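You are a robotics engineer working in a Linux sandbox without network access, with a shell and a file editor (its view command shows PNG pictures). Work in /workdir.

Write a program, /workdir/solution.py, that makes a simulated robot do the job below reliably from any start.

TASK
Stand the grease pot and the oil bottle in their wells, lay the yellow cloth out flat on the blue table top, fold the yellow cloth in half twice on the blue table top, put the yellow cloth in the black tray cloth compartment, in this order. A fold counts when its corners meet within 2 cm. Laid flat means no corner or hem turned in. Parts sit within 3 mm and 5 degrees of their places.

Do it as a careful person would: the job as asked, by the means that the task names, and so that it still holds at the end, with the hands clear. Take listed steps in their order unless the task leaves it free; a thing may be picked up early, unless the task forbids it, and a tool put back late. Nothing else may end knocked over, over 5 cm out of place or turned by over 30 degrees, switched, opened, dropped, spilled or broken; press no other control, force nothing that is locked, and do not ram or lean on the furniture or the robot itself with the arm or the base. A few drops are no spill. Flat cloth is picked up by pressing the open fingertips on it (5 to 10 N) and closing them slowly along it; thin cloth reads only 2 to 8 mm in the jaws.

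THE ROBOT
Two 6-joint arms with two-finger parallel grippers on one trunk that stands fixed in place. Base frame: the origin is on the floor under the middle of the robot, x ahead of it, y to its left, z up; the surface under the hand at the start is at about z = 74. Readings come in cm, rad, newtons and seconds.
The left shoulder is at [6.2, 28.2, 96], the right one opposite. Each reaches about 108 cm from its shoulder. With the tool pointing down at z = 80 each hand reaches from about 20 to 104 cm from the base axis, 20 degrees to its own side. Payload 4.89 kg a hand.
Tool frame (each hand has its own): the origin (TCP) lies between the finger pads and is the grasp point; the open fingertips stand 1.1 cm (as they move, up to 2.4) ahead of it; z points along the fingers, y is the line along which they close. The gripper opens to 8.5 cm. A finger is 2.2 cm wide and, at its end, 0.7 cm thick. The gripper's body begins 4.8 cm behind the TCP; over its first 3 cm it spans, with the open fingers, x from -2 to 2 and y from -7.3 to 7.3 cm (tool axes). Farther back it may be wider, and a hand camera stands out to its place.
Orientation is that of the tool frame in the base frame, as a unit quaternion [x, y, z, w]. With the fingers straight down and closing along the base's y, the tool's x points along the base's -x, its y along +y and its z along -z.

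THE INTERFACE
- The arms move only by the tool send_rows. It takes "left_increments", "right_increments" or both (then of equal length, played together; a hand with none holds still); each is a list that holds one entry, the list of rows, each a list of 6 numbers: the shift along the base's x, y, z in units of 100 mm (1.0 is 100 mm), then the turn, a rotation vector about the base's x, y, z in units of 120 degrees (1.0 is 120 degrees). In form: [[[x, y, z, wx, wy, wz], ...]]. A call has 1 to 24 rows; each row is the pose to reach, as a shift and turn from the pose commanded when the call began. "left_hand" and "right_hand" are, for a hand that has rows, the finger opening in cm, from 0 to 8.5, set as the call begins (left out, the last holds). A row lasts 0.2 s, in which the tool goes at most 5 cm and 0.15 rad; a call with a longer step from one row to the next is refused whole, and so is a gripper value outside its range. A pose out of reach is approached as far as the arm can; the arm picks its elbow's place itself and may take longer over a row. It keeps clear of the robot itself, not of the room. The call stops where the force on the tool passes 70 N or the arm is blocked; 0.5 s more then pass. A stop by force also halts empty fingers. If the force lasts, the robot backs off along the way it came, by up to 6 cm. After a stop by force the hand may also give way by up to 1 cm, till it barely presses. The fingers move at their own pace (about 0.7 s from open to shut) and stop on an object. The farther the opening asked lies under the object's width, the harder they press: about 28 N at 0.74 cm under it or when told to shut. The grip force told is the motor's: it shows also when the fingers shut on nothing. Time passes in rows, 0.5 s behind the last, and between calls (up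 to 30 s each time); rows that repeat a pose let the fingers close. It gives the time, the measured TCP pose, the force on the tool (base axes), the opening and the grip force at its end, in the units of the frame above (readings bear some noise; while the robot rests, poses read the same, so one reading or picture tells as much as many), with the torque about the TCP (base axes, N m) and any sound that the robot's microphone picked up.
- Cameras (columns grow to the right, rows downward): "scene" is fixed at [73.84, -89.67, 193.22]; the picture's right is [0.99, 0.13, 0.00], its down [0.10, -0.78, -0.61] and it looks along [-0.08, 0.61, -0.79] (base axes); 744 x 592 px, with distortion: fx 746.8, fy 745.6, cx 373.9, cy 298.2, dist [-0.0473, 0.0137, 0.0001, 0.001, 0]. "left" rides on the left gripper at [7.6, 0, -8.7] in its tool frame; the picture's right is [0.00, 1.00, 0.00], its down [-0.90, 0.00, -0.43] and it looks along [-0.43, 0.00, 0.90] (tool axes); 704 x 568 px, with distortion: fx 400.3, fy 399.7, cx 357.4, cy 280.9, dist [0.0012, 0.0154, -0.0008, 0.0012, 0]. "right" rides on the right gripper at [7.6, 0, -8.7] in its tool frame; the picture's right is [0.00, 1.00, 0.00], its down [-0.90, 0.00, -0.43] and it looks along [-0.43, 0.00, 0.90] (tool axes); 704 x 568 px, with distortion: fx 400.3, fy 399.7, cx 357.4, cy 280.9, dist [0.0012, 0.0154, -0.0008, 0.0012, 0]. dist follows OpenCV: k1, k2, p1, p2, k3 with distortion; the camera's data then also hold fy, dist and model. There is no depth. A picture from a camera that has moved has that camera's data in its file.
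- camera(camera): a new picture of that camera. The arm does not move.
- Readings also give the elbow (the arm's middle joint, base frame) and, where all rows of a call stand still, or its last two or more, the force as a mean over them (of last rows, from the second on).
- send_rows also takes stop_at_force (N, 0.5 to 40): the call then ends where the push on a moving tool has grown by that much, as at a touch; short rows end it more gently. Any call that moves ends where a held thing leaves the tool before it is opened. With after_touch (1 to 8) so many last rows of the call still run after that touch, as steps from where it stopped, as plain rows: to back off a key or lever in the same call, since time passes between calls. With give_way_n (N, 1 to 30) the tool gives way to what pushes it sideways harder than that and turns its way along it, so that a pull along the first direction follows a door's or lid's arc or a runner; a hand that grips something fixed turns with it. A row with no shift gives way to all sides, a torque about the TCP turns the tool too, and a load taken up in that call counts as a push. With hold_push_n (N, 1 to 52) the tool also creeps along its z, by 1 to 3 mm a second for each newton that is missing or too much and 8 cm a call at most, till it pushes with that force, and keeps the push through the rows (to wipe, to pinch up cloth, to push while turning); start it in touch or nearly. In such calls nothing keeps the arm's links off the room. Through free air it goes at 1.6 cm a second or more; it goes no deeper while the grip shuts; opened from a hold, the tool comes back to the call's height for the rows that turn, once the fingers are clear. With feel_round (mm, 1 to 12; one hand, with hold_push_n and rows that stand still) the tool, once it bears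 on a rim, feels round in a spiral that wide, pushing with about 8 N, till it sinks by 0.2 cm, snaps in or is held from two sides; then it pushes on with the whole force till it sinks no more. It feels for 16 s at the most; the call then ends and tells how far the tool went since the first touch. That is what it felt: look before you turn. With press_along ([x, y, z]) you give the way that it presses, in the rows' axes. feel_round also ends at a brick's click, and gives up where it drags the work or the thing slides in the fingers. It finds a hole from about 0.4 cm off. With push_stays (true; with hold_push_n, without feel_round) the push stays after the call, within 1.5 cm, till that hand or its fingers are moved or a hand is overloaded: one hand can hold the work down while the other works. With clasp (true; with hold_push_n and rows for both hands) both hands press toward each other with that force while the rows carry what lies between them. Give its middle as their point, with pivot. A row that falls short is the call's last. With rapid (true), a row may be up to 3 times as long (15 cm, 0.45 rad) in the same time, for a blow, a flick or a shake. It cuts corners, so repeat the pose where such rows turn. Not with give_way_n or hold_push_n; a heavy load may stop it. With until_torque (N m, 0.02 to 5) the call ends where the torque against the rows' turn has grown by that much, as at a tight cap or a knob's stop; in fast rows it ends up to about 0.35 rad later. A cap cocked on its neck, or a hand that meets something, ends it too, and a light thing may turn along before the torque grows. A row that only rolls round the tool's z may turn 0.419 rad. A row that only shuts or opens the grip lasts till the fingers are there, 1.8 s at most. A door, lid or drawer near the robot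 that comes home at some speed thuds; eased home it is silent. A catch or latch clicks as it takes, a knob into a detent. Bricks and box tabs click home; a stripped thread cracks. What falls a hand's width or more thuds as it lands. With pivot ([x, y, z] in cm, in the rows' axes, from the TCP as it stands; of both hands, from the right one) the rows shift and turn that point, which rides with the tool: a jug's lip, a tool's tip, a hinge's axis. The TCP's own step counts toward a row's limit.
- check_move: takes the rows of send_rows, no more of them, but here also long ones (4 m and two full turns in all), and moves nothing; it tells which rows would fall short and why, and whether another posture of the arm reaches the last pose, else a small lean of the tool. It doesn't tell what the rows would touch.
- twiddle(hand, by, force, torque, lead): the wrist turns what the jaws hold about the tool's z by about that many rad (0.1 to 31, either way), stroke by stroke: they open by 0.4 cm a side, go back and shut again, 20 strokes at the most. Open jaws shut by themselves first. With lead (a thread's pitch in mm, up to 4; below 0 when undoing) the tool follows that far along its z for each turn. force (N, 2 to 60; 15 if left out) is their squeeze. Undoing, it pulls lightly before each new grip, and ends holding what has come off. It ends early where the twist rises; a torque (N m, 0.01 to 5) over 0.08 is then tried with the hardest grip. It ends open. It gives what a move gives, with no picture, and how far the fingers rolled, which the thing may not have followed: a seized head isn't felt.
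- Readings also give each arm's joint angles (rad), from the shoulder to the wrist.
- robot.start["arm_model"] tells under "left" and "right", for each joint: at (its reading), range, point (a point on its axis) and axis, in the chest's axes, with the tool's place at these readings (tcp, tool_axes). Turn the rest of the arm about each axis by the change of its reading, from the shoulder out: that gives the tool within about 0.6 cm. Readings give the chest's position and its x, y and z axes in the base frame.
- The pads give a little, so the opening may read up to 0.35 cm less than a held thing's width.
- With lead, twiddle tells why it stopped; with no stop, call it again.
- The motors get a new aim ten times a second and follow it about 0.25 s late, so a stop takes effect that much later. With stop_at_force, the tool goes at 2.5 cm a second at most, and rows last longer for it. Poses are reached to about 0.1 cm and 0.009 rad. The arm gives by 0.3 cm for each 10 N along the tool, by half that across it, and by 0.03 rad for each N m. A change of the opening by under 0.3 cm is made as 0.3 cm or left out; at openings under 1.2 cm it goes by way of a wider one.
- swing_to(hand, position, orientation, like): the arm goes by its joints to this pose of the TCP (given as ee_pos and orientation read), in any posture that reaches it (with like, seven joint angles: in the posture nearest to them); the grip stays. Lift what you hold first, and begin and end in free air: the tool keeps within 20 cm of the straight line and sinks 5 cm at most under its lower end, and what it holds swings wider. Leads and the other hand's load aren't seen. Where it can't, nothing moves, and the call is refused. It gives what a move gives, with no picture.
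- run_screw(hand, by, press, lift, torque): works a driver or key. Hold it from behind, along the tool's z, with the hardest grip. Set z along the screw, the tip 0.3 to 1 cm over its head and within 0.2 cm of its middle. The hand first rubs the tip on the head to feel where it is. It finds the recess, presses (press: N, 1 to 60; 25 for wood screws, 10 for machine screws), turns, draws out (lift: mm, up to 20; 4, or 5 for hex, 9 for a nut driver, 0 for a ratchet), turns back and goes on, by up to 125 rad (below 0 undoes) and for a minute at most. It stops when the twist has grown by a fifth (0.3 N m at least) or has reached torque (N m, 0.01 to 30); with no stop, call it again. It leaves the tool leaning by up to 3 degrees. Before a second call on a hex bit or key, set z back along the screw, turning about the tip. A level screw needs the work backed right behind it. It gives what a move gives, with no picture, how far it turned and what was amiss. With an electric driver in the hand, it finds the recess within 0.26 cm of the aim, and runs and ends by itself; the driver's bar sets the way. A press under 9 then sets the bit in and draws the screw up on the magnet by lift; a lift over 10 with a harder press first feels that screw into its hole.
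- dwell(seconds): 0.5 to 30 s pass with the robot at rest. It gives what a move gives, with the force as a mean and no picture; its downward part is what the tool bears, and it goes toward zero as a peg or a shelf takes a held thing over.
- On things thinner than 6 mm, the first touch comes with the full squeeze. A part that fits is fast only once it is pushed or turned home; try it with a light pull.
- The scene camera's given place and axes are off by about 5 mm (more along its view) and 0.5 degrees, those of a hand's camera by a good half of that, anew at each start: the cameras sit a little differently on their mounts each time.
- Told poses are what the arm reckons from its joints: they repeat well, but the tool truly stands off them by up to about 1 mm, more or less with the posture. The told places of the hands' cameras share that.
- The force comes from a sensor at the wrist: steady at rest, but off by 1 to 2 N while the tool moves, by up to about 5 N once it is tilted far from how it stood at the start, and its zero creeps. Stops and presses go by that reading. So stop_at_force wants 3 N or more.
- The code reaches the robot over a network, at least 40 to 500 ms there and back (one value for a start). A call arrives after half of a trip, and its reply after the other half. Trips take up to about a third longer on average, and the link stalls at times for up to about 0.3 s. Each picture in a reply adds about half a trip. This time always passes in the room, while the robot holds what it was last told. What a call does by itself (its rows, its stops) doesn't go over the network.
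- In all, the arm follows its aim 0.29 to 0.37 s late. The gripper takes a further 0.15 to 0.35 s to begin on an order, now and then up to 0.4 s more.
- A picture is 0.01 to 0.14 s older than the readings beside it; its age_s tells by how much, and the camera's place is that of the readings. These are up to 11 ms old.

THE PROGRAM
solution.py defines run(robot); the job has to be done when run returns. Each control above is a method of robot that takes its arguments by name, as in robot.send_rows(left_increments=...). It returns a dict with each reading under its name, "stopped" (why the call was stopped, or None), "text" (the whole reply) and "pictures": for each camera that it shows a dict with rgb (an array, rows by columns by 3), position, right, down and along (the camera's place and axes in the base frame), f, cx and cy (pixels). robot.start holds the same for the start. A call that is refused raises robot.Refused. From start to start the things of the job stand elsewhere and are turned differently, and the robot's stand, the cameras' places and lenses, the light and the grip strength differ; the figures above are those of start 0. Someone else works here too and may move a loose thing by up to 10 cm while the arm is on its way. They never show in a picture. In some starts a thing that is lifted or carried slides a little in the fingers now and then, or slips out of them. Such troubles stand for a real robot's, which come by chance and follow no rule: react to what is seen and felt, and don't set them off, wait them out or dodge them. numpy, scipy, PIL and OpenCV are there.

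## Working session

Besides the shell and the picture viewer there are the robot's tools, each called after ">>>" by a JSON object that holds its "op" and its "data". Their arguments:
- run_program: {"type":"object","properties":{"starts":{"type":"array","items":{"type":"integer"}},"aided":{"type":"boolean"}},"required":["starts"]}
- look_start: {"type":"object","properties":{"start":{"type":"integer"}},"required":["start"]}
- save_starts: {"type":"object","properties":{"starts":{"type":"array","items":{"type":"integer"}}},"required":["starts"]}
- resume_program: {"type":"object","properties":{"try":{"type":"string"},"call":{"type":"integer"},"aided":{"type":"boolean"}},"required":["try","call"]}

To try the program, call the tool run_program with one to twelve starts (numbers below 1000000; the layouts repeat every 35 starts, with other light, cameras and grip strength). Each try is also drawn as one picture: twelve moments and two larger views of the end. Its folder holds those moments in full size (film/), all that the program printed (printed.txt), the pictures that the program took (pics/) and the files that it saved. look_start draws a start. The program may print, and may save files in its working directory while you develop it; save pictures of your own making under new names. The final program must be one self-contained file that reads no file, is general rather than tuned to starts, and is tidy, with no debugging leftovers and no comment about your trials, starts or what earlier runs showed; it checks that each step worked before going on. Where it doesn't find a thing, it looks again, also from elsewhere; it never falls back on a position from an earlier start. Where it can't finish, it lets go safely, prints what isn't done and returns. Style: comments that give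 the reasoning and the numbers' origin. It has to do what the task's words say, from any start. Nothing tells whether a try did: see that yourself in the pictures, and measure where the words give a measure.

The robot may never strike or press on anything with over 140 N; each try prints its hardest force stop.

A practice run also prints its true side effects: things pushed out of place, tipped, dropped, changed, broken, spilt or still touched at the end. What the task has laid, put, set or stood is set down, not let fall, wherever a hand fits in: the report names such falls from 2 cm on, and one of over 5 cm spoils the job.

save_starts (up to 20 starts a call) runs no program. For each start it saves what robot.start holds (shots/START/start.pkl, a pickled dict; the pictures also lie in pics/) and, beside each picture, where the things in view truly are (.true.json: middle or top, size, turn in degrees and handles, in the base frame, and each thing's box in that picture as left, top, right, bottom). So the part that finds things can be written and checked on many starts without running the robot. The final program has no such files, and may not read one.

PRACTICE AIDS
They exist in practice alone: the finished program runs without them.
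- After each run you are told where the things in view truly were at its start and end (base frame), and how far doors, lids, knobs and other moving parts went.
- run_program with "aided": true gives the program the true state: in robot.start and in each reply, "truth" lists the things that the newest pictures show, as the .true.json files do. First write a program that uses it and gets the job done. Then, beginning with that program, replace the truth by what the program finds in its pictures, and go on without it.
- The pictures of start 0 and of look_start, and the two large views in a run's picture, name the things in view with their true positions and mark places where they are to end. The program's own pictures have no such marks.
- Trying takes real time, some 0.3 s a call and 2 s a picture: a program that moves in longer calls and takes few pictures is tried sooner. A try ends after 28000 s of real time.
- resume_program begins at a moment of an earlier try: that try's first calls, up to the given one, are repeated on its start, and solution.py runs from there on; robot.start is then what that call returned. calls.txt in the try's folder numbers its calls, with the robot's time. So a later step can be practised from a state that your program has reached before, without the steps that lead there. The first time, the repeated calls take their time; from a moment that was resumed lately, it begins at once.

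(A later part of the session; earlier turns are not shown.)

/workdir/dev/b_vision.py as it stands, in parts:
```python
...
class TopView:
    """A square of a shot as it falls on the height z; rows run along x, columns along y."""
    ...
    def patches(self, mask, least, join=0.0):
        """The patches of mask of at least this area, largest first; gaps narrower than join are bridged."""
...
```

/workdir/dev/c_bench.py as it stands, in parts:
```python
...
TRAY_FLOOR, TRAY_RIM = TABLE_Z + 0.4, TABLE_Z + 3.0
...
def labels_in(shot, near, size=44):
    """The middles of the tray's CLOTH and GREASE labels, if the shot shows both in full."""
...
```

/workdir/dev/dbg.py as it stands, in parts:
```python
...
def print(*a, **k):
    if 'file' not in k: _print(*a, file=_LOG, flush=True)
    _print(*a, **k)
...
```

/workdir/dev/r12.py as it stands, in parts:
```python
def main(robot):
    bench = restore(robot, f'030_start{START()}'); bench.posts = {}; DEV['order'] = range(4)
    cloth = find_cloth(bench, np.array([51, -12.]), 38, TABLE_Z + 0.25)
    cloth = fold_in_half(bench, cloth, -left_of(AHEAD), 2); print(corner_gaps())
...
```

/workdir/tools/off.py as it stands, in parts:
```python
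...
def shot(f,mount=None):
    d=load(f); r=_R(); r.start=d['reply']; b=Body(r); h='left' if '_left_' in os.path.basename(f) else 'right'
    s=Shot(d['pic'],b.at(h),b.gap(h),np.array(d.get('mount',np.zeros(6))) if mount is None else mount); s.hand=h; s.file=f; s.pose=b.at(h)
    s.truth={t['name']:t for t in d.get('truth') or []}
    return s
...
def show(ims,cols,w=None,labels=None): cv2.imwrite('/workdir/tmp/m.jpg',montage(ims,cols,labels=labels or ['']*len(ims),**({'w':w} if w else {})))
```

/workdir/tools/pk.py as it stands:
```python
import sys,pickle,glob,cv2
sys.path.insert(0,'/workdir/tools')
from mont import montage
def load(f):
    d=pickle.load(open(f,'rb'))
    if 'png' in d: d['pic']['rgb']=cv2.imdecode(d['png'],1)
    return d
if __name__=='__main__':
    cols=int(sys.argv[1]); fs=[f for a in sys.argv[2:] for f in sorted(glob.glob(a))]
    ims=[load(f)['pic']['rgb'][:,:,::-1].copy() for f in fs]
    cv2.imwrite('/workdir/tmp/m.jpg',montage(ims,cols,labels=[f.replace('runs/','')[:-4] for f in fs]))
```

```bash
cd /workdir; cat dev/f_fold.py; cat dev/t_all.py dev/dbg.py build.sh tools/off.py
```

```text
# ---------------------------------------------------------------------------
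# Folding. Both hands pinch one side of the cloth at its ends, carry it over in
# an arc and lay it on the other side, whose corners they look at on the way.
# ---------------------------------------------------------------------------

HALF = CLOTH_SIDE / 2
SCOOP_GAP, SCOOP_LEAN, SCOOP_SLIDE = 3.5, 0.2, 1.5


class End(NamedTuple):
    """One end of the side that is carried over."""
    start: np.ndarray    # the corner that is pinched
    goal: np.ndarray     # the corner that it is to meet
    aside: np.ndarray    # outwards, along the side
    inset: float         # of the pinch, from the corner along the side
    scooped: bool        # two loose layers are to be taken

    def pinch(self, way):
        """Where the fingers shut. A scoop starts 0.7 cm off the hem."""
        return self.start - self.inset * self.aside + way * (SCOOP_GAP / 2 - 0.7 + SCOOP_SLIDE if self.scooped else CORNER_GAP / 2)

    def release(self, way):
        """A pinch holds 2.6 cm of cloth and a scoop 3.3; falling flat, it reaches 0.3 cm further."""
        return self.goal - self.inset * self.aside - (3.6 if self.scooped else 2.9) * way


class Fold(NamedTuple):
    ends: dict   # by hand
    grips: dict
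    arcs: dict
    way: np.ndarray


def arc(hand, grip, release, way, lean):
    """The poses from grip to release. The cloth hangs straight under the fingers, so that it drags nothing along."""
    top, low = dist(grip[:2], release) / 2 - 1.5, release_height(lean)
    stations = [(0.02, 1.5, 0), (0.2, 0.45 * top, 0), (0.46, top, 0), (0.55, top - 0.5, 0.2), (0.8, low + 0.4 * (top - low), 0.8), (1, low, 1)]
    splay = (grip[4:] @ left_of(way)) * left_of(way)
    return [within_reach(hand, pose(grip[:2] + share * (release - grip[:2]), TABLE_Z + z, grip[3], splay - leaning * lean * way))
            for share, z, leaning in stations]


def plan_fold(bench, ends):
    """Which hand takes which end, and how. Where the ends are close, the hands splay to keep their wrists apart."""
    way, plans = unit(sum(end.goal - end.start for end in ends)), []
    splays = [(0, 0), (0, 0.2), (0, 0.3), (0, 0.4), (0, 0.5), (0.1, 0.5), (0.2, 0.5)]
    for hands, turns, splay in itertools.product((HANDS, HANDS[::-1]), itertools.product((-1, 0, 1), repeat=2), splays):
        grips = {hand: on_table(hand, end.pinch(way), closing_along(way, turn * np.pi), -by * end.aside)
                 for hand, end, turn, by in zip(hands, ends, turns, splay)}
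        if passable(bench, {hand: [p] for hand, p in grips.items()}, 0.5):
            cost = sum((9 if end.scooped else 3) * np.linalg.norm(grips[hand][4:]) + 0.3 * (towards(grips[hand][3]) @ end.aside > 0)
                       for hand, end in zip(hands, ends))
            plans += [(cost - 2 * lean, hands, grips, lean) for lean in LEANS]
    for cost, hands, grips, lean in sorted(plans, key=lambda plan: plan[0]):
        arcs = {hand: arc(hand, grips[hand], end.release(way), way, lean) for hand, end in zip(hands, ends)}
        if passable(bench, arcs, 0.5):
            log('FOLD plan', hands, lean, [p[3:].round(2).tolist() for p in grips.values()], [a[-1][4:].round(2).tolist() for a in arcs.values()])  # DEV
            return Fold(dict(zip(hands, ends)), grips, arcs, way)
    raise Trouble("the cloth lies out of reach for folding")


def take_side(bench, cloth, fold):
    """Pinches both ends; tells whether both hold.

    Pressing level on two loose layers, the outer finger would pass over the
    lower one. So that hand leans till this finger runs on the table, and scoops
    both hems up into its jaws, while the other hand pins the cloth.
    """
    body, grips = bench.body, dict(fold.grips)
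    if not hover(bench, cloth, grips, CORNER_GAP):
        return False
    scooping, slide = [hand for hand in HANDS if fold.ends[hand].scooped], np.r_[SCOOP_SLIDE * fold.way, 0, 0, 0, 0]
    for hand in scooping:
        grips[hand] = grips[hand] - slide + [0, 0, SCOOP_GAP / 2 * np.sin(SCOOP_LEAN), 0, *(SCOOP_LEAN * fold.way)]
        body.set_jaws({hand: SCOOP_GAP})
    press_on(body, grips, CORNER_GAP, 6)
    for hand in scooping:
        body.move({hand: body.at(hand) + slide, other(hand): body.at(other(hand))}, speed=0.4, hold_push_n=5)
        for gap in (2.5, 1.5):
            body.stay(HANDS, 2, {hand: gap}, hold_push_n=7)
        for h in HANDS: body.picture(h, 'scooped')  # DEV
    return shut_on_cloth(body, HANDS)


def shift_of(bench, hand, end, way):
    """How far the goal has moved (the pinch drags the cloth along), as the hand sees it; None if it does not."""
    view = TopView(bench.shoot(hand), end.goal, 10, CLOTH_Z + 0.1, 20)
    offsets = np.dstack([view.x, view.y]) - end.goal
    along, aside, cloth = offsets @ way, offsets @ end.aside, view.hued(*YELLOW)
    cloth = cv2.morphologyEx(cloth.astype(np.uint8), cv2.MORPH_OPEN, disc(2)) > 0
    near_end = cloth & (aside > -2.5)
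    if near_end.sum() < view.scale**2:
        return None
    shift = np.array([along[near_end].max(), 0])
    shift[1] = aside[cloth & (along > shift[0] - 1.5)].max()
    just_past = (np.abs(along - shift[0]) < 0.5) & (np.abs(aside - shift[1]) < 0.5)
    log('SHIFT', hand, shift.round(2), view.seen[just_past].all())  # DEV
    return shift @ [way, end.aside] if np.abs(shift).max() < 3 and view.seen[just_past].all() else None


def carry_over(bench, fold):
    body, arcs = bench.body, fold.arcs
    body.follow({hand: poses[:2] for hand, poses in arcs.items()}, speed=1.5)
    for hand in HANDS: body.picture(hand, 'lifted')  # DEV
    body.follow({hand: poses[2:-1] for hand, poses in arcs.items()}, speed=1.5)
    shifts = {hand: shift_of(bench, hand, end, fold.way) for hand, end in fold.ends.items()}
    seen = [shift for shift in shifts.values() if shift is not None] + [np.zeros(2)]
    body.move({hand: within_reach(hand, poses[-1] + [*(seen[0] if shifts[hand] is None else shifts[hand]), 0, 0, 0, 0])
               for hand, poses in arcs.items()}, speed=1)
    for hand in HANDS: body.picture(hand, 'held')  # DEV
    let_go_of_hem(body, HANDS, fold.way)


def fold_in_half(bench, cloth, way, layers):
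    """Folds the cloth along way; gives its outline afterwards, or None if nothing was folded.

    Seen along way, the second fold has the cloth's corners on its right and the first crease on its left.
    """
    right_goal, left_goal, left, right = Quadrangle(cloth).facing(way)
    aside = unit(right + right_goal - left - left_goal)
    ends = [End(right, right_goal, aside, 1.3 if layers == 1 else 1.5, layers == 2),
            End(left, left_goal, -aside, 1.3 if layers == 1 else 2.2, False)]
    fold = plan_fold(bench, ends)
    if not take_side(bench, cloth, fold):
        bench.body.set_jaws(dict.fromkeys(HANDS, 2.5))
        return None
    carry_over(bench, fold)
    near, z = (cloth.middle + (right_goal + left_goal) / 2) / 2, TABLE_Z + 0.25 * layers
    cloth = find_cloth(bench, near, 38, z)
    report(f'carried{layers}', cloth)  # DEV
    corners = Quadrangle(cloth).facing(fold.way)
    for corner, end in zip(corners, ends):
        smooth(bench, corner - 1.05 * end.aside, fold.way, 2 * layers)
    cloth = find_cloth(bench, near, 38, z)
    report(f'smoothed{layers}', cloth)  # DEV
    return cloth


# ---------------------------------------------------------------------------
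# Putting the packet away. Pinched from above it would open, so one hand pins
# it while the other slides a finger under its folded edge, the nose; by that
# it is drawn over the tray's wall.
# ---------------------------------------------------------------------------

BITE = 3.6  # how far the fingers reach over and under the nose


def beside_tray(bench, along, away):
    """The place so far along the tray from the compartment's middle, and so far from its right wall."""
    return bench.tray.point((along, TRAY_LOW[1] - away))


def take_by_nose(bench, cloth):
    """Grips the packet's nose with the left hand; gives the way in which the nose points, or None."""
    body, lean, gap, pin_gap = bench.body, 0.85, 3.0, 5.0
    quad = Quadrangle(cloth)
    corners = quad.facing(bench.tray.axes[1])
    out = -left_of(unit(corners[1] - corners[0]))
    offsets = cloth.outline - quad.middle
    nose = quad.middle + out * np.max(offsets[np.abs(offsets @ left_of(out)) < 1.5] @ out)
    pin = within_reach("right", pose(nose - 6 * out, TABLE_Z, closing_along(left_of(out), heading(out)), 0.3 * out))

    def wedge(inside, z=TABLE_Z, aside=0.0):
        """The pose with the lower finger's outer edge so far under the nose, at height z."""
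        reach, short = gap / 2 + 0.7, tips_short(gap)
        return pose(nose + aside * left_of(out) - (inside + reach * np.cos(lean) + short * np.sin(lean)) * out,
                    z + reach * np.sin(lean) - short * np.cos(lean), closing_along(out, 0), -lean * out)

    bench.travel({"right": raised(pin, 10), "left": wedge(-4, TABLE_Z + 8)}, {"right": pin_gap, "left": gap})
    if not lies_as_seen(bench, "left", cloth, nose):
        return None
    body.move({"right": raised(pin, 3 - tips_short(pin_gap))})
    body.move({"right": raised(pin, -1.5)}, speed=0.5, stop_at_force=4)
    body.stay(["right"], 2, hold_push_n=4, push_stays=True)
    body.move({"left": wedge(-2, TABLE_Z + 1)})
    body.move({"left": wedge(-2, TABLE_Z - 1)}, speed=0.5, stop_at_force=3)
    z = body.at("left")[2] - wedge(-2, 0)[2] + 0.05
    # Sawing from side to side, the finger works its way under the nose instead of pushing it.
    body.follow({"left": [wedge(-2, z)] + [wedge(inside, z, 0.9 * (-1)**k * (0 < k < 12))
                                           for k, inside in enumerate(np.linspace(-0.7, BITE, 13))]}, speed=0.5)
    body.set_jaws({"left": 1.5})
    body.set_jaws({"left": 0})
    log('WEDGED', body.gap('left'), body.squeeze('left'))  # DEV
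    bench.travel({"right": PARK["right"]})
    return out


def draw_into_tray(bench, out):
    """Draws the packet by its raised nose over the wall, with its open corners trailing, and lets go."""
    body, across, tail = bench.body, bench.tray.axes[1], HALF - BITE
    start = body.at("left")
    yaw = closing_along(across, start[3])
    stations = [(4, 5, 0.85), (1 - tail, 5, 0.85), (-1 - tail, 4.5, 0.8), (-2.85 - tail, 1.9, 0.7)]  # from the wall, height, lean
    body.follow({"left": [start + [*(0.3 * out), 1.5, 0, 0, 0], pose(start[:2] + 3 * out, TABLE_Z + 5, start[3], start[4:])]
                 + [pose(beside_tray(bench, 0, away), TABLE_Z + z, yaw, -lean * across) for away, z, lean in stations]}, speed=1)
    body.picture('left', 'down'); stack('down')  # DEV
    body.set_jaws({"left": 2.5})
    off = body.at("left") + [*(1.5 * across), 0.5, 0, 0, 0]
    backwards = np.r_[-axes_of(off)[:, 2], 0, 0, 0]
    body.follow({"left": [off, off + 5 * backwards, raised(off + 6 * backwards, 5)]}, speed=1)
def main(robot):
    bench = Bench(Body(robot)); DEV['bench'] = bench
    bench.calibrate()
    for part in PARTS: stand_in_well(bench, part)
    log('PARTS DONE')
    cloth = lay_flat(bench, (bench.low + bench.high) / 2 + [-5, -3]); log('FLAT DONE'); order_of(cloth)
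    for layers, way in ((1, -AHEAD), (2, -left_of(AHEAD))):
        for _ in range(3):
            folded = fold_in_half(bench, cloth, way, layers)
            if folded is not None: break
            cloth = find_cloth(bench, cloth.middle)
        cloth = folded
    if max(corner_gaps().values()) > 6: return
    out = take_by_nose(bench, cloth); draw_into_tray(bench, out)
    cloth = find_cloth(bench, bench.tray.origin, 28, TRAY_FLOOR + 0.5); shape('end', cloth); stack('end')
    log('IN TRAY', ((cloth.outline - bench.tray.origin) @ bench.tray.axes.T).min(0).round(1), ((cloth.outline - bench.tray.origin) @ bench.tray.axes.T).max(0).round(1))
def run(robot): stage(main, robot)
# ---- development only -------------------------------------------------------
import os, pickle, time
_T0 = time.time(); _N = [0]; TRUTH = {}; DEV = {}
def START(): return int(os.getcwd().split('start')[-1].split('_')[0])
def _remember(reply):
    for t in reply.get('truth') or []: TRUTH[t['name']] = t
def cloth_truth():
    c = TRUTH.get('yellow cloth')
    return None if c is None else (c['own_corners'], c['lies_open'], c['top_z'])
def corner_gaps():
    c = np.array(TRUTH['yellow cloth']['own_corners'])
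    return {f'{i}{j}': round(dist(c[i], c[j]), 1) for i in range(4) for j in range(i + 1, 4)}
_LOG = open('log.txt', 'w')
def log(*a): print(*a, file=_LOG, flush=True)
_print = print
def print(*a, **k):
    if 'file' not in k: _print(*a, file=_LOG, flush=True)
    _print(*a, **k)
_send, _picture = Body.send, Body.picture
def send(self, rows, jaws=None, **options):
    _send(self, rows, jaws, **options)
    L = self.readings; _N[0] += 1
    s = ' | '.join(f"{h[0]} {np.round(self.at(h), 2).tolist()} F{L[h+'_contact_force']} g{L[h+'_finger_gap']}/{L[h+'_grasp_force']}" for h in rows)
    log(f"   #{_N[0]} [{time.time()-_T0:5.0f}] t={L['time_s']} n={len(next(iter(rows.values())))} {jaws or ''} {options or ''} {s}", (L['stopped'] or '')[:110])
    extra = [l for l in L['text'].split('\n') if not l.startswith(('time_s', 'left_', 'right_', 'chest', 'left joints', 'right joints', 'truth')) and l.strip() and l != L['stopped']]
    extra = [l for l in extra if not l.startswith('stops so far')]
    if extra: log('      TEXT:', ' / '.join(extra)[:500])
def picture(self, camera, tag=''):
    r = self.robot.camera(camera=camera); _N[0] += 1
    TRUTH.pop('yellow cloth', None); _remember(r)
    P = r['pictures'][camera]
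    rec = dict(pic={k: v for k, v in P.items() if k != 'rgb'}, png=cv2.imencode('.png', np.asarray(P['rgb'], np.uint8))[1], truth=r.get('truth'), reply={k: v for k, v in self.readings.items() if k not in ('pictures', 'truth', 'text')})
    if 'bench' in DEV and camera in HANDS: rec['mount'] = DEV['bench'].mounts[camera]; rec['bench'] = dict(low=DEV['bench'].low, high=DEV['bench'].high, tray=DEV['bench'].tray and vars(DEV['bench'].tray))
    if not tag:
        import inspect
        tag = '-'.join(f.function for f in inspect.stack()[1:5] if f.function not in ('shoot', 'look', 'view', 'run', '<module>', '<dictcomp>', '<listcomp>'))
    pickle.dump(rec, open(f'p{_N[0]:03d}_{camera}_{tag}.pkl', 'wb'))
    log(f'   #{_N[0]} PIC {camera} {tag}', cloth_truth() or '')
    return P
Body.send, Body.picture = send, picture
def nearest_own(xy):
    c = cloth_truth()
    if c is None: return None
    d = [dist(p[:2], xy) for p in c[0]]; k = int(np.argmin(d))
    return f'{k}:{d[k]:.1f}'
def restore(robot, run):
    "the bench as it was in an earlier try"
    import glob
    body = Body(robot); body.readings = robot.dwell(seconds=0.5); bench = Bench(body); DEV['bench'] = bench
    for h in HANDS:
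        d = pickle.load(open(sorted(glob.glob(f'/workdir/runs/{run}/p*_{h}_*.pkl'))[-1], 'rb')); bench.mounts[h] = d['mount']
    bench.low, bench.high = d['bench']['low'], d['bench']['high']; bench.tray = Tray(d['bench']['tray']['origin'], d['bench']['tray']['turn'])
    for p in PARTS: bench.posts[p.name] = (bench.tray.point(p.well), p.width / 2, TRAY_FLOOR + p.height)
    return bench
def stage(f, *a):
    try: return f(*a)
    except Exception:
        import traceback; log(traceback.format_exc()); print('EXC', traceback.format_exc()[-90:])
def own_offsets(quad):
    "true corners against the fitted quadrangle: distance and height"
    c = np.array(cloth_truth()[0]); out = []
    for q in quad:
        k = int(np.argmin(np.linalg.norm(c[:, :2] - q, axis=1))); out.append(f'{k}:{dist(c[k, :2], q):.1f}/{c[k, 2] - 74.1:.1f}')
    return ' '.join(out)
def stack(tag):
    if not cloth_truth(): return
    c = np.array(cloth_truth()[0]); m = c.mean(0); xy = max(dist(p[:2], q[:2]) for p in c for q in c)
    log('STACK', tag, '3d', max(corner_gaps().values()), 'xy', round(xy, 1), [(k, (c[k] - [m[0], m[1], 74.1]).round(1).tolist()) for k in DEV.get('order', range(4))])
def shape(tag, cloth):
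    q = Quadrangle(cloth); log('SHAPE', tag, round(cloth.area), q.sides.round(1), q.missing.round(1), q.dents.round(1), q.middle.round(1))
def report(tag, cloth):
    shape(tag, cloth); c = np.array(cloth_truth()[0]); fr, fl, nl, nr = DEV['order']
    if tag.endswith('1'): log('FOLD1', tag, 'T-B', (c[fl] - c[nl]).round(1), (c[fr] - c[nr]).round(1), 'z', (c[[nl, nr], 2] - 74.1).round(1))
    else: stack(tag)
def order_of(cloth):
    c = np.array(cloth_truth()[0]); DEV['order'] = [int(np.argmin(np.linalg.norm(c[:, :2] - q, axis=1))) for q in Quadrangle(cloth).facing(np.array([1.0, 0]))]; return DEV['order']
#!/bin/bash
# build.sh MAIN : development build
cd /workdir; cat dev/a_core.py dev/b_vision.py dev/c_bench.py dev/d_parts.py $(ls dev/e_cloth.py dev/f_fold.py 2>/dev/null) dev/dbg.py "$@" > solution.py; python3 -m pyflakes solution.py 2>/dev/null | head; python3 -c "compile(open('/workdir/solution.py').read(),'s','exec')"
"offline: the program's parts, and saved pictures as Shots"
import sys,glob,pickle,os
sys.path.insert(0,'/workdir/tools')
from pk import load
from mont import montage
for _f in ('a_core','b_vision','c_bench','d_parts','e_cloth','f_fold'):
    if os.path.exists(f'/workdir/dev/{_f}.py'): exec(compile(open(f'/workdir/dev/{_f}.py').read(),_f,'exec'))
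np.set_printoptions(precision=2,suppress=True,linewidth=200)
class _R: pass
def shot(f,mount=None):
    d=load(f); r=_R(); r.start=d['reply']; b=Body(r); h='left' if '_left_' in os.path.basename(f) else 'right'
    s=Shot(d['pic'],b.at(h),b.gap(h),np.array(d.get('mount',np.zeros(6))) if mount is None else mount); s.hand=h; s.file=f; s.pose=b.at(h)
    s.truth={t['name']:t for t in d.get('truth') or []}
    return s
def shots(g): return [shot(f) for f in sorted(glob.glob(g))]
def runs(n): return sorted(glob.glob(f'/workdir/runs/{n}_*'),key=lambda d:int(d.split('start')[-1].split('_')[0]))
def img(v): return (np.clip(v.rgb[:,:,::-1],0,1)*255*np.where(v.seen,1,0.4)[...,None]).astype(np.uint8).copy()
def px(v,xy): return tuple(int(round(t)) for t in ((np.asarray(xy)[:2]-v.origin)*v.scale)[::-1])
def show(ims,cols,w=None,labels=None): cv2.imwrite('/workdir/tmp/m.jpg',montage(ims,cols,labels=labels or ['']*len(ims),**({'w':w} if w else {})))
```

```bash
cd /workdir; for s in 711 725 706 733; do echo "=== $s"; grep -v '^   #' runs/052_start$s/log.txt | cut -c1-220 | head -60; done
```

```text
=== 711
CALIB 10 [47.04 17.24] -0.001 0.22 [ 24.5 -43.2] [95.  30.2]
PLAN grease pot left [ 1.5   1.57 -0.  ] [67.3 18.3]
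PART grease pot [67.31 18.16] [67.31115278 18.18718929] [67.3, 18.1, 76.7]
LOWER [0. 0.] 0.03
Traceback (most recent call last):
  File "solution.py", line 1436, in stage
    try: return f(*a)
                ~^^^^
  File "solution.py", line 1460, in main
    for part in PARTS: stand_in_well(bench, part)
                       ~~~~~~~~~~~~~^^^^^^^^^^^^^
  File "solution.py", line 766, in stand_in_well
    if in_well(bench, hand, part, yaw_in):
       ~~~~~~~^^^^^^^^^^^^^^^^^^^^^^^^^^^
  File "solution.py", line 772, in in_well
    shot = bench.find_tray(hand, yaw)
  File "solution.py", line 575, in find_tray
    raise Trouble("the tray's labels are not to be made out")
<run_path>.Trouble: the tray's labels are not to be made out

EXC els are not to be made out")
<run_path>.Trouble: the tray's labels are not to be made out

=== 725
Traceback (most recent call last):
  File "solution.py", line 1436, in stage
    try: return f(*a)
                ~^^^^
  File "solution.py", line 1459, in main
    bench.calibrate()
    ~~~~~~~~~~~~~~~^^
  File "solution.py", line 562, in calibrate
    raise Trouble("the tray's labels are not to be made out")
<run_path>.Trouble: the tray's labels are not to be made out

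EXC els are not to be made out")
<run_path>.Trouble: the tray's labels are not to be made out

=== 706
CALIB 10 [46.86 27.08] -0.009 0.1 [ 23.8 -33.5] [94.8 40.5]
PLAN grease pot left [1.5  1.56 0.3 ] [68.  34.1]
PART grease pot [68.43 34.44] [68.4832473  34.51648186] [68.5, 34.6, 76.7]
INWELL grease pot None [32.43 28.99] [69.2, 34.5, 76.7]
PLAN grease pot left [1.5  1.56 0.3 ] [68.6 34. ]
PART grease pot [69.11 34.29] [69.16300401 34.35458129] [69.2, 34.5, 76.7]
LOWER [0. 0.] 1.91
LOWER [0.17 0.  ] 1.77
LOWER [-0.17  0.  ] 1.85
LOWER [0.09 0.15] 1.89
LOWER [-0.09 -0.15] 1.75
LOWER [-0.08  0.15] 1.9
LOWER [ 0.09 -0.15] 1.76
LOWER [0.33 0.  ] 2.01
LOWER [-0.33  0.  ] 2.06
LOWER [0.17 0.29] 2.08
LOWER [-0.17 -0.29] 1.85
LOWER [-0.16  0.29] 2.06
LOWER [ 0.17 -0.29] 1.95
INWELL grease pot None [32.34 28.99] [69.1, 34.5, 76.7]
PLAN grease pot left [1.5  1.56 0.3 ] [68.6 34.1]
PART grease pot [69.02 34.35] [69.06057275 34.42092244] [69.1, 34.5, 76.7]
LOWER [0. 0.] 2.18
LOWER [0.17 0.  ] 2.12
LOWER [-0.17  0.  ] 2.32
LOWER [0.09 0.15] 2.22
LOWER [-0.09 -0.15] 2.31
LOWER [-0.08  0.15] 2.24
LOWER [ 0.09 -0.15] 2.1
LOWER [0.33 0.  ] 2.11
LOWER [-0.33  0.  ] 2.3
LOWER [0.17 0.29] 2.14
LOWER [-0.17 -0.29] 2.27
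LOWER [-0.16  0.29] 2.2
LOWER [ 0.17 -0.29] 0.36
INWELL grease pot [ 0.11 -0.01] [32.2  28.94] [32.4, 29.0, 77.1]
PLAN oil bottle right [-0.6  -1.58 -0.  ] [62.6 15.1]
PART oil bottle [62.76 15.29] [62.78238771 15.23236447] [62.9, 15.2, 78.2]
INWELL oil bottle None [32.26 23.3 ] [49.7, 33.5, 75.9]
PLAN oil bottle left [1.5  1.56 0.1 ] [47.9 34.3]
PART oil bottle [47.73 34.19] [47.60820332 32.96992521] [49.7, 33.5, 75.9]
PLAN oil bottle left [1.5  1.56 0.1 ] [47.9 34.3]
PART oil bottle [47.72 34.2 ] [47.60286609 32.96954983] [49.7, 33.5, 75.9]
PLAN oil bottle left [1.5  1.56 0.1 ] [47.9 34.3]
PART oil bottle [47.77 34.21] [47.59365209 33.0146322 ] [49.7, 33.5, 75.9]
PLAN oil bottle left [1.5  1.56 0.1 ] [47.8 34.3]
PART oil bottle [47.75 34.2 ] [47.62039803 32.97955602] [49.7, 33.5, 75.9]
PLAN oil bottle left [1.5  1.56 0.1 ] [47.9 34.3]
PART oil bottle [47.78 34.23] [47.58442482 32.93797095] [49.7, 33.5, 75.9]
Traceback (most recent call last):
  File "solution.py", line 1436, in stage
    try: return f(*a)
                ~^^^^
  File "solution.py", line 1460, in main
    for part in PARTS: stand_in_well(bench, part)
                       ~~~~~~~~~~~~~^^^^^^^^^^^^^
  File "solution.py", line 768, in stand_in_well
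    raise Trouble(f"the {part.name} does not go into its well")
<run_path>.Trouble: the oil bottle does not go into its well

=== 733
CALIB 10 [66.98 27.25] 0.002 0.14 [ 44.5 -33.2] [114.5  40. ]
PLAN grease pot left [-1.2  -1.57  0.2 ] [92.5 10.8]
PART grease pot [92.5  10.82] [92.84116355 11.48807902] [92.5, 10.7, 76.7]
PLAN grease pot left [ 2.1   1.58 -0.2 ] [92.4 10.8]
PART grease pot [92.54 10.77] [92.53039967 10.82157678] [92.5, 10.7, 76.7]
INWELL grease pot None [52.76 29.  ] [96.5, 7.8, 76.1]
Traceback (most recent call last):
  File "solution.py", line 1436, in stage
    try: return f(*a)
                ~^^^^
  File "solution.py", line 1460, in main
    for part in PARTS: stand_in_well(bench, part)
                       ~~~~~~~~~~~~~^^^^^^^^^^^^^
  File "solution.py", line 748, in stand_in_well
    raise Trouble(f"the {part.name} is not to be seen upright on the blue top")
<run_path>.Trouble: the grease pot is not to be seen upright on the blue top

EXC e blue top")
<run_path>.Trouble: the grease pot is not to be seen upright on the blue top
```

```bash
cd /workdir; for s in 700 701 703 705 712 724; do echo "=== $s"; grep -v '^   #' runs/052_start$s/log.txt | grep -v -E '^(PART|LOWER|INWELL|PLAN|      TEXT|  )' | cut -c1-200 | wc; done; cat tools/seq.py tmp/pp2.py tools/dig.sh tools/mont.py
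```

```text
=== 700
     92     884    5321
=== 701
     34     442    3076
=== 703
     57     556    3635
=== 705
     47     429    2547
=== 712
     33     361    2431
=== 724
     33     306    2071
"seq.py COLS WIDTH PATTERN run_start... : top views of the pictures that match, with the true corners"
exec(open('/workdir/tools/off.py').read())
cols,w,pat=int(sys.argv[1]),int(sys.argv[2]),sys.argv[3]; ims=[];lab=[]
for a in sys.argv[4:]:
    a,_,sl=a.partition(':'); fs=sorted(glob.glob(f'/workdir/runs/{a}/p*{pat}*.pkl'))
    if sl: fs=eval(f'fs[{sl}]')
    for f in fs if isinstance(fs,list) else [fs]:
        s=shot(f); t=s.truth.get('yellow cloth')
        if not t: continue
        c=np.array(t['own_corners']); size=float(os.environ.get('SIZE',46))
        v=TopView(s,t['centre'][:2],size,74.15,w/size); im=img(v)
        for k,q in enumerate(c):
            cv2.circle(im,px(v,q),3,(0,0,255),1); cv2.putText(im,f'{k}'+(' %.1f'%(q[2]-74.1) if q[2]>74.25 else ''),px(v,q+[-0.5,0.5,0]),0,0.4,(0,0,200),1)
        ims.append(im); lab.append(a.split('start')[-1]+' '+os.path.basename(f)[:4]+' %.2f'%t['lies_open'])
show(ims,cols,w=w,labels=lab)
exec(open('/workdir/tools/off.py').read())
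ims=[];lab=[]
for a in sys.argv[4:]:
    r,_,sl=a.partition(':'); fs=sorted(f for p in sys.argv[3].split(',') for f in glob.glob(f'/workdir/runs/{r}/p*{p}*.pkl'))
    for f in eval(f'fs[{sl or ":"}]'):
        d=load(f); im=np.asarray(d['pic']['rgb'])[:,:,::-1]; h='left' if '_left_' in os.path.basename(f) else 'right'
        ims.append(im[int(os.environ.get('TOP',60)):500,100:610].copy()); lab.append(r.split('start')[-1]+' '+os.path.basename(f)[:-4][:22]+' %.2f'%d['reply'][h+'_finger_gap'])
show(ims,int(sys.argv[1]),w=int(sys.argv[2]),labels=lab)
#!/bin/bash
# dig.sh RUN PATTERN [WIDTH]
cd /workdir; for d in $(ls -d runs/$1_* | sort -t t -k3 -n); do echo "== $(basename $d | sed 's/.*start//') $(grep -oE '^   #[0-9]+ \[ *[0-9]+\] t=[0-9.]+' $d/log.txt | tail -1)"; grep -E "^($2|.*Trouble|.*Error)" $d/log.txt | grep -v "raise " | cut -c1-${3:-140}; done
import sys, cv2, numpy as np
def montage(ims, cols, w=None, labels=None):
    if w is None: w = 1800//cols
    h = max(int(im.shape[0]*w/im.shape[1]) for im in ims)
    rows=(len(ims)+cols-1)//cols
    M=np.zeros((rows*h,cols*w,3),np.uint8)
    for i,im in enumerate(ims):
        if im.ndim==2: im=cv2.cvtColor(im,cv2.COLOR_GRAY2BGR)
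        t=cv2.resize(im,(w,int(im.shape[0]*w/im.shape[1])),interpolation=cv2.INTER_AREA)
        if labels: 
            cv2.putText(t,str(labels[i]),(4,16),0,0.5,(0,0,0),3); cv2.putText(t,str(labels[i]),(4,16),0,0.5,(255,255,255),1)
        M[(i//cols)*h:(i//cols)*h+t.shape[0],(i%cols)*w:(i%cols+1)*w]=t
    return M
if __name__=='__main__':
    out=sys.argv[1]; cols=int(sys.argv[2]); fs=sys.argv[3:]
    cv2.imwrite(out,montage([cv2.imread(f) for f in fs],cols,labels=[f[-32:] for f in fs]))
```

```bash
cd /workdir; grep -n -B1 -A22 'PART grease pot \[68.43' runs/052_start706/log.txt | cut -c1-260; echo; grep -A14 'PART oil bottle \[62.76' runs/052_start706/log.txt | cut -c1-260; echo; grep -A14 'PART grease pot \[92.54' runs/052_start733/log.txt | cut -c1-260; ls runs/052_start706 | head -30
```

```text
35-   #33 PIC left pick_up-stand_in_well-main ([[62.7, -4.2, 74.4], [55.3, 0.9, 74.1], [57.4, 8.7, 75.5], [47.2, -11.5, 74.1]], 0.24, 80.6)
36:PART grease pot [68.43 34.44] [68.4832473  34.51648186] [68.5, 34.6, 76.7]
37-   #34 [   63] t=68.4 n=8  {'stop_at_force': 5} l [68.49, 34.77, 77.33, 1.5, 0.02, 0.3] F[-0.9, -0.3, -0.2] g6.65/0.1 
38-   #35 [   65] t=70.4 n=1 {'left': 3.7}  l [68.48, 34.77, 77.35, 1.5, 0.02, 0.3] F[-1.0, -0.2, -0.2] g4.15/27.6 
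39-   #36 [   67] t=72.8 n=4   l [68.4, 34.78, 82.0, 1.5, 0.02, 0.3] F[-0.3, -0.6, -1.1] g3.67/0.1 stopped in row 4 (left hand): the held thing left the tool; the commanded pose is now the measured one
40-   #37 [   68] t=74.5 n=1 {'left': 5.1000000000000005}  l [68.4, 34.78, 81.99, 1.5, 0.02, 0.3] F[-0.3, -0.8, -1.1] g5.12/0.0 
41-   #38 [   69] t=76.3 n=3   l [68.35, 34.76, 86.4, 1.5, 0.02, 0.3] F[-0.7, -0.4, -1.0] g5.12/0.0 
42-   #39 [   71] t=79.0 n=7 {'left': 8.5}  l [39.72, 32.04, 92.84, 1.57, 0.01, 0.0] F[0.0, -0.8, 0.3] g8.52/0.0 | r [35.02, -51.98, 112.03, -0.3, 0.0, 0.0] F[0.2, 0.3, 0.2] g8.52/0.1 
43-   #40 PIC left find_tray-in_well ([[62.7, -4.2, 74.4], [55.3, 0.9, 74.1], [57.4, 8.7, 75.5], [47.2, -11.5, 74.1]], 0.24, 80.6)
44-INWELL grease pot None [32.43 28.99] [69.2, 34.5, 76.7]
45-   #41 [   75] t=83.6 n=13 {'left': 8.5}  l [55.75, 21.54, 114.87, -0.01, -0.0, 0.0] F[-0.6, -0.8, -0.2] g8.52/0.1 | r [35.01, -51.98, 111.94, -0.3, 0.0, 0.0] F[0.4, 0.4, 0.2] g8.52/0.0 
46-   #42 PIC left find_parts-stand_in_well ([[62.7, -4.2, 74.4], [55.3, 0.9, 74.1], [57.4, 8.7, 75.5], [47.2, -11.5, 74.1]], 0.24, 80.6)
47-PLAN grease pot left [1.5  1.56 0.3 ] [68.6 34. ]
48-   #43 [   79] t=88.5 n=13 {'left': 8.5}  l [39.61, 32.18, 92.83, 1.57, -0.0, -0.0] F[-0.2, -1.1, 0.4] g8.52/0.0 | r [34.98, -52.05, 112.0, -0.3, -0.01, 0.0] F[-0.1, 0.5, -0.1] g8.52/0.1 
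49-   #44 PIC left find_tray-stand_in_well ([[62.7, -4.2, 74.4], [55.3, 0.9, 74.1], [57.4, 8.7, 75.5], [47.2, -11.5, 74.1]], 0.24, 80.6)
50-   #45 [   82] t=91.9 n=7 {'left': 8.5}  l [68.83, 36.39, 86.83, 1.5, -0.0, 0.0] F[-0.1, -0.8, 0.1] g8.52/0.0 | r [34.99, -52.07, 112.01, -0.3, -0.0, -0.01] F[0.9, -0.2, -0.4] g8.52/0.2 
51-   #46 PIC left pick_up-stand_in_well ([[62.7, -4.2, 74.4], [55.3, 0.9, 74.1], [57.4, 8.7, 75.5], [47.2, -11.5, 74.1]], 0.24, 80.6)
52-   #47 [   85] t=94.7 n=4   l [69.19, 34.67, 81.24, 1.5, 0.02, 0.3] F[-0.4, 0.1, -0.4] g8.52/0.1 
53-   #48 [   87] t=96.5 n=1 {'left': 6.6}  l [69.17, 34.66, 81.23, 1.5, 0.03, 0.3] F[-0.5, 0.0, -0.2] g6.6/0.0 
54-   #49 PIC left pick_up-stand_in_well-main ([[62.7, -4.2, 74.4], [55.3, 0.9, 74.1], [57.4, 8.7, 75.5], [47.2, -11.5, 74.1]], 0.24, 80.6)
55-PART grease pot [69.11 34.29] [69.16300401 34.35458129] [69.2, 34.5, 76.7]
56-   #50 [   89] t=100.1 n=8  {'stop_at_force': 5} l [69.08, 34.66, 77.36, 1.5, 0.03, 0.31] F[-1.0, -0.3, -0.5] g6.6/0.2 
57-   #51 [   91] t=102.0 n=1 {'left': 3.7}  l [69.08, 34.66, 77.37, 1.5, 0.03, 0.31] F[-0.7, -0.2, 0.1] g4.15/25.1 
58-   #52 [   93] t=104.0 n=4   l [69.13, 34.67, 82.05, 1.5, 0.02, 0.3] F[-0.4, -0.4, -1.5] g4.15/25.2 

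PART oil bottle [62.76 15.29] [62.78238771 15.23236447] [62.9, 15.2, 78.2]
   #167 [  296] t=344.7 n=14  {'stop_at_force': 5} r [62.74, 15.39, 77.01, -0.6, -0.0, 0.0] F[1.3, -0.4, 0.2] g5.44/0.1 
   #168 [  297] t=346.7 n=1 {'right': 2.5}  r [62.74, 15.39, 77.01, -0.6, -0.0, 0.0] F[1.1, -0.6, 0.0] g2.95/24.1 
   #169 [  299] t=348.7 n=4   r [62.75, 15.29, 81.67, -0.6, -0.0, 0.0] F[0.5, -0.4, -2.0] g2.95/24.1 
   #170 [  302] t=352.0 n=11   r [33.67, 22.86, 81.72, -1.53, 0.0, -0.01] F[1.2, 0.0, -0.5] g2.33/0.0 stopped in row 11 (right hand): the held thing left the tool; the commanded pose is now the measured one
   #171 [  303] t=353.6 n=1 {'right': 3.9}  r [33.67, 22.85, 81.73, -1.53, 0.0, -0.01] F[1.2, 0.4, -0.6] g3.92/0.2 
   #172 [  305] t=355.8 n=5   r [33.65, 22.84, 89.12, -1.53, 0.0, -0.0] F[0.6, -0.4, -1.0] g3.92/0.1 
   #173 [  306] t=358.3 n=3 {'right': 8.5}  r [39.57, 29.9, 92.82, -1.57, 0.0, 0.0] F[1.1, 0.1, -0.6] g8.52/0.0 | l [35.02, 51.99, 112.01, 0.3, 0.0, 0.0] F[-0.9, -0.8, 0.7] g8.52/0.0 
   #174 PIC right find_tray-in_well ([[62.7, -4.2, 74.4], [55.3, 0.9, 74.1], [57.4, 8.7, 75.5], [47.2, -11.5, 74.1]], 0.24, 80.6)
INWELL oil bottle None [32.26 23.3 ] [49.7, 33.5, 75.9]
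   #175 [  311] t=364.1 n=19 {'left': 8.5}  l [55.67, 21.51, 114.78, 0.0, -0.01, -0.01] F[-1.1, -0.3, 0.6] g8.52/0.0 | r [34.96, -51.96, 111.93, -0.3, 0.01, -0.0] F[0.4, -0.1, -0.8] g8.52/0.0 
   #176 PIC left find_parts-stand_in_well ([[62.7, -4.2, 74.4], [55.3, 0.9, 74.1], [57.4, 8.7, 75.5], [47.2, -11.5, 74.1]], 0.24, 80.6)
   #177 [  313] t=367.0 n=4 {'left': 8.5}  l [41.74, 23.53, 114.86, 0.0, 0.0, 0.0] F[-0.5, -0.6, 0.5] g8.52/0.0 | r [35.02, -52.04, 112.08, -0.3, -0.0, -0.0] F[0.8, -0.4, -0.7] g8.52/0.2 
   #178 PIC left find_parts-stand_in_well ([[62.7, -4.2, 74.4], [55.3, 0.9, 74.1], [57.4, 8.7, 75.5], [47.2, -11.5, 74.1]], 0.24, 80.6)
PLAN oil bottle left [1.5  1.56 0.1 ] [47.9 34.3]

PART grease pot [92.54 10.77] [92.53039967 10.82157678] [92.5, 10.7, 76.7]
   #42 [   80] t=76.4 n=8  {'stop_at_force': 5} l [92.65, 10.55, 77.21, 2.1, 0.1, -0.18] F[-0.6, 0.7, 0.4] g6.63/0.0 
   #43 [   82] t=78.0 n=1 {'left': 3.7}  l [92.62, 10.54, 77.24, 2.1, 0.1, -0.18] F[-0.9, -0.2, 0.5] g4.17/18.7 
   #44 [   84] t=79.8 n=4   l [92.64, 10.58, 81.85, 2.1, 0.11, -0.17] F[-0.7, 0.2, -0.3] g3.69/0.0 stopped in row 4 (left hand): the held thing left the tool; the commanded pose is now the measured one
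   #45 [   84] t=81.3 n=1 {'left': 5.1000000000000005}  l [92.64, 10.58, 81.86, 2.1, 0.11, -0.17] F[-0.5, 0.1, -0.2] g5.07/0.0 
   #46 [   85] t=82.8 n=3   l [92.66, 10.59, 86.22, 2.1, 0.11, -0.17] F[-0.7, 0.3, -0.2] g5.07/0.0 
   #47 [   88] t=86.4 n=9 {'left': 8.5}  l [59.82, 32.29, 92.94, 1.58, 0.0, -0.0] F[-0.2, 0.7, -0.2] g8.49/0.1 | r [35.0, -51.98, 111.99, -0.3, -0.0, -0.0] F[-0.1, 0.1, -0.4] g8.52/0.2 
   #48 PIC left find_tray-in_well ([[76.9, 1.8, 74.2], [66.9, 3.4, 74.1], [64.4, 12.5, 74.1], [66.8, -10.4, 74.1]], 0.26, 80.6)
INWELL grease pot None [52.76 29.  ] [96.5, 7.8, 76.1]
   #49 [   92] t=90.4 n=13 {'left': 8.5}  l [76.04, 21.32, 114.85, -0.0, 0.01, 0.01] F[-1.0, -0.3, -0.3] g8.49/0.0 | r [35.01, -52.0, 112.01, -0.3, 0.01, -0.0] F[0.0, 0.2, -0.2] g8.52/0.0 
   #50 PIC left find_parts-stand_in_well ([[76.9, 1.8, 74.2], [66.9, 3.4, 74.1], [64.4, 12.5, 74.1], [66.8, -10.4, 74.1]], 0.26, 80.6)
   #51 [   96] t=92.7 n=4 {'left': 8.5}  l [61.93, 23.44, 114.8, 0.0, -0.0, -0.01] F[0.0, 0.2, -0.4] g8.49/0.0 | r [35.01, -52.01, 111.99, -0.3, -0.0, -0.0] F[0.0, 0.6, -0.1] g8.52/0.1 
   #52 PIC left find_parts-stand_in_well ([[76.9, 1.8, 74.2], [66.9, 3.4, 74.1], [64.4, 12.5, 74.1], [66.8, -10.4, 74.1]], 0.26, 80.6)
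   #53 [   99] t=96.0 n=5 {'left': 8.5}  l [81.48, 17.78, 116.29, 0.5, 0.19, -0.05] F[-0.7, 0.6, -0.1] g8.49/0.3 | r [34.96, -51.98, 111.99, -0.3, -0.0, 0.01] F[0.1, 0.1, -0.3] g8.52/0.1 
   #54 PIC left find_parts-stand_in_well ([[76.9, 1.8, 74.2], [66.9, 3.4, 74.1], [64.4, 12.5, 74.1], [66.8, -10.4, 74.1]], 0.26, 80.6)
calls.txt
film
film.png
log.txt
p002_left_survey-calibrate-main.pkl
p003_right_survey-calibrate-main.pkl
p005_left_calibrate-main.pkl
p007_left_calibrate-main.pkl
p009_left_calibrate-main.pkl
p011_left_calibrate-main.pkl
p013_left_calibrate-main.pkl
p015_right_calibrate-main.pkl
p017_right_calibrate-main.pkl
p019_right_calibrate-main.pkl
p021_right_calibrate-main.pkl
p023_right_calibrate-main.pkl
p026_left_find_parts-stand_in_well.pkl
p028_left_find_tray-stand_in_well.pkl
p030_left_pick_up-stand_in_well.pkl
p033_left_pick_up-stand_in_well-main.pkl
p040_left_find_tray-in_well.pkl
p042_left_find_parts-stand_in_well.pkl
p044_left_find_tray-stand_in_well.pkl
p046_left_pick_up-stand_in_well.pkl
p049_left_pick_up-stand_in_well-main.pkl
p054_left_carried.pkl
p099_left_find_tray-in_well.pkl
p101_left_find_parts-stand_in_well.pkl
p103_left_find_tray-stand_in_well.pkl
p105_left_pick_up-stand_in_well.pkl
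```

```bash
cd /workdir; cat > tmp/lab.py <<'E'
exec(open('/workdir/tools/off.py').read())
ims=[];lab=[]
for f in sorted(glob.glob('runs/052_start725/p*calibrate-main.pkl'))[2:8]+sorted(glob.glob('runs/052_start711/p*find_tray*.pkl'))[:6]:
    s=shot(f); ims.append(s.rgb[:,:,::-1].copy()); lab.append(f.split('start')[-1][:20])
show(ims,4,w=450,labels=lab)
E
python3 tmp/lab.py; ls runs/052_start706 | grep -v pkl; cat runs/052_start706/printed.txt | tail
```

```text
calls.txt
film
film.png
log.txt
pics
printed.txt
solution.py
EXC  does not go into its well")
<run_path>.Trouble: the oil bottle does not go into its well
```

View /workdir/tmp/m.jpg

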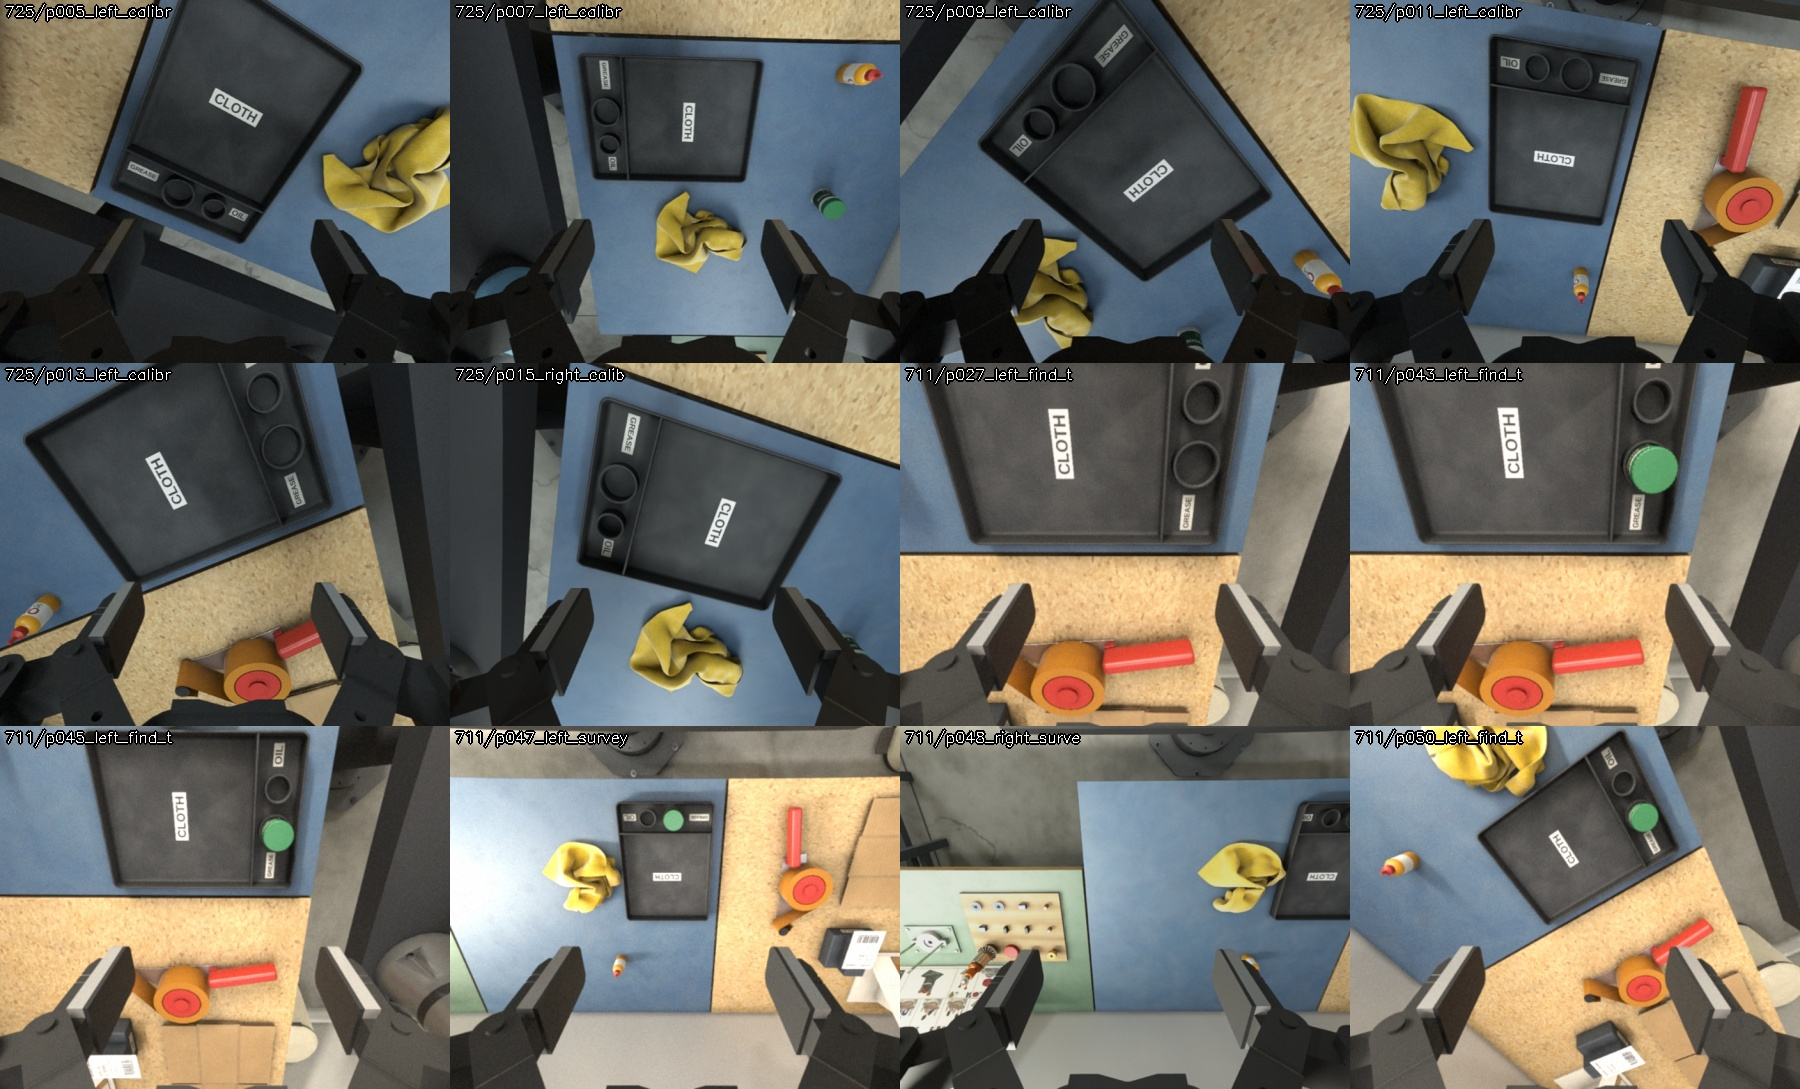

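```bash
cd /workdir; cat > tmp/lab2.py <<'E'
exec(open('/workdir/tools/off.py').read())
for f in sorted(glob.glob('runs/052_start725/p*_calibrate-main.pkl'))[:10]+sorted(glob.glob('runs/052_start711/p*find_tray*.pkl'))[:6]:
    s=shot(f); 
    if 'survey' in f: continue
    near=np.array([t for n,t in s.truth.items() if 'tray' in n][0]['centre'][:2])
    view = TopView(s, near, 44, TRAY_FLOOR, 16)
    ground = cv2.morphologyEx(cv2.blur(view.light, (5, 5)), cv2.MORPH_OPEN, np.ones((53, 53), np.uint8))
    white = view.seen & (view.colour < 0.3) & (view.light > 1.6 * ground)
    print(f[9:40], labels_in(s,near) is not None, [(round(p.length,2),round(p.width,2),p.whole,p.box.mean(0).round(1).tolist()) for p in view.patches(white, 3, join=0.3) if p.length<8][:5])
print(s.truth.keys()); print([t for n,t in s.truth.items() if 'tray' in n or 'well' in n])
E
python3 tmp/lab2.py
```

```text
Traceback (most recent call last):
  File "/workdir/tmp/lab2.py", line 5, in <module>
    near=np.array([t for n,t in s.truth.items() if 'tray' in n][0]['centre'][:2])
                  ~~~~~~~~~~~~~~~~~~~~~~~~~~~~~~~~~~~~~~~~~~~~~~~~^^^^^^^^^^
KeyError: 'centre'
```

```bash
cd /workdir; python3 - <<'E'
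exec(open('/workdir/tools/off.py').read())
s=shot('runs/052_start725/p007_left_calibrate-main.pkl')
for n,t in s.truth.items(): print(n,{k:v for k,v in t.items() if k!='name'})
E
```

```text
grease pot {'centre': [70.3, -22.7, 76.7], 'size': [4.2, 4.2, 5.4], 'yaw': -179.0, 'tilt': 0, 'foot_top_z': [74.0, 79.4]}
oil bottle {'centre': [68.0, 1.1, 78.2], 'size': [3.0, 3.0, 8.4], 'yaw': -7.0, 'tilt': 0, 'foot_top_z': [74.0, 82.4]}
yellow cloth {'centre': [45.7, -32.2, 76.1], 'corners': [[35.8, -38.4, 74.1], [45.5, -44.5, 74.1], [56.3, -33.5, 74.1], [42.1, -21.6, 74.9]], 'top_z': 80.7, 'own_corners': [[56.3, -33.5, 74.1], [44.7, -30.7, 74.1], [42.1, -21.6, 74.9], [45.5, -44.5, 74.1]], 'lies_open': 0.26}
blue table top {'top': [54.8, -31.3, 74.0], 'size': [72.4, 69.0], 'yaw': 90.0}
black tray cloth compartment {'top': [42.1, -7.8, 74.4], 'size': [20.6, 21.6], 'yaw': 90.0}
black tray {'centre': [38.8, -7.8, 75.5], 'size': [21.5, 29.0, 3.0], 'yaw': -90.0, 'tilt': 0, 'foot_top_z': [74.0, 77.0]}
```

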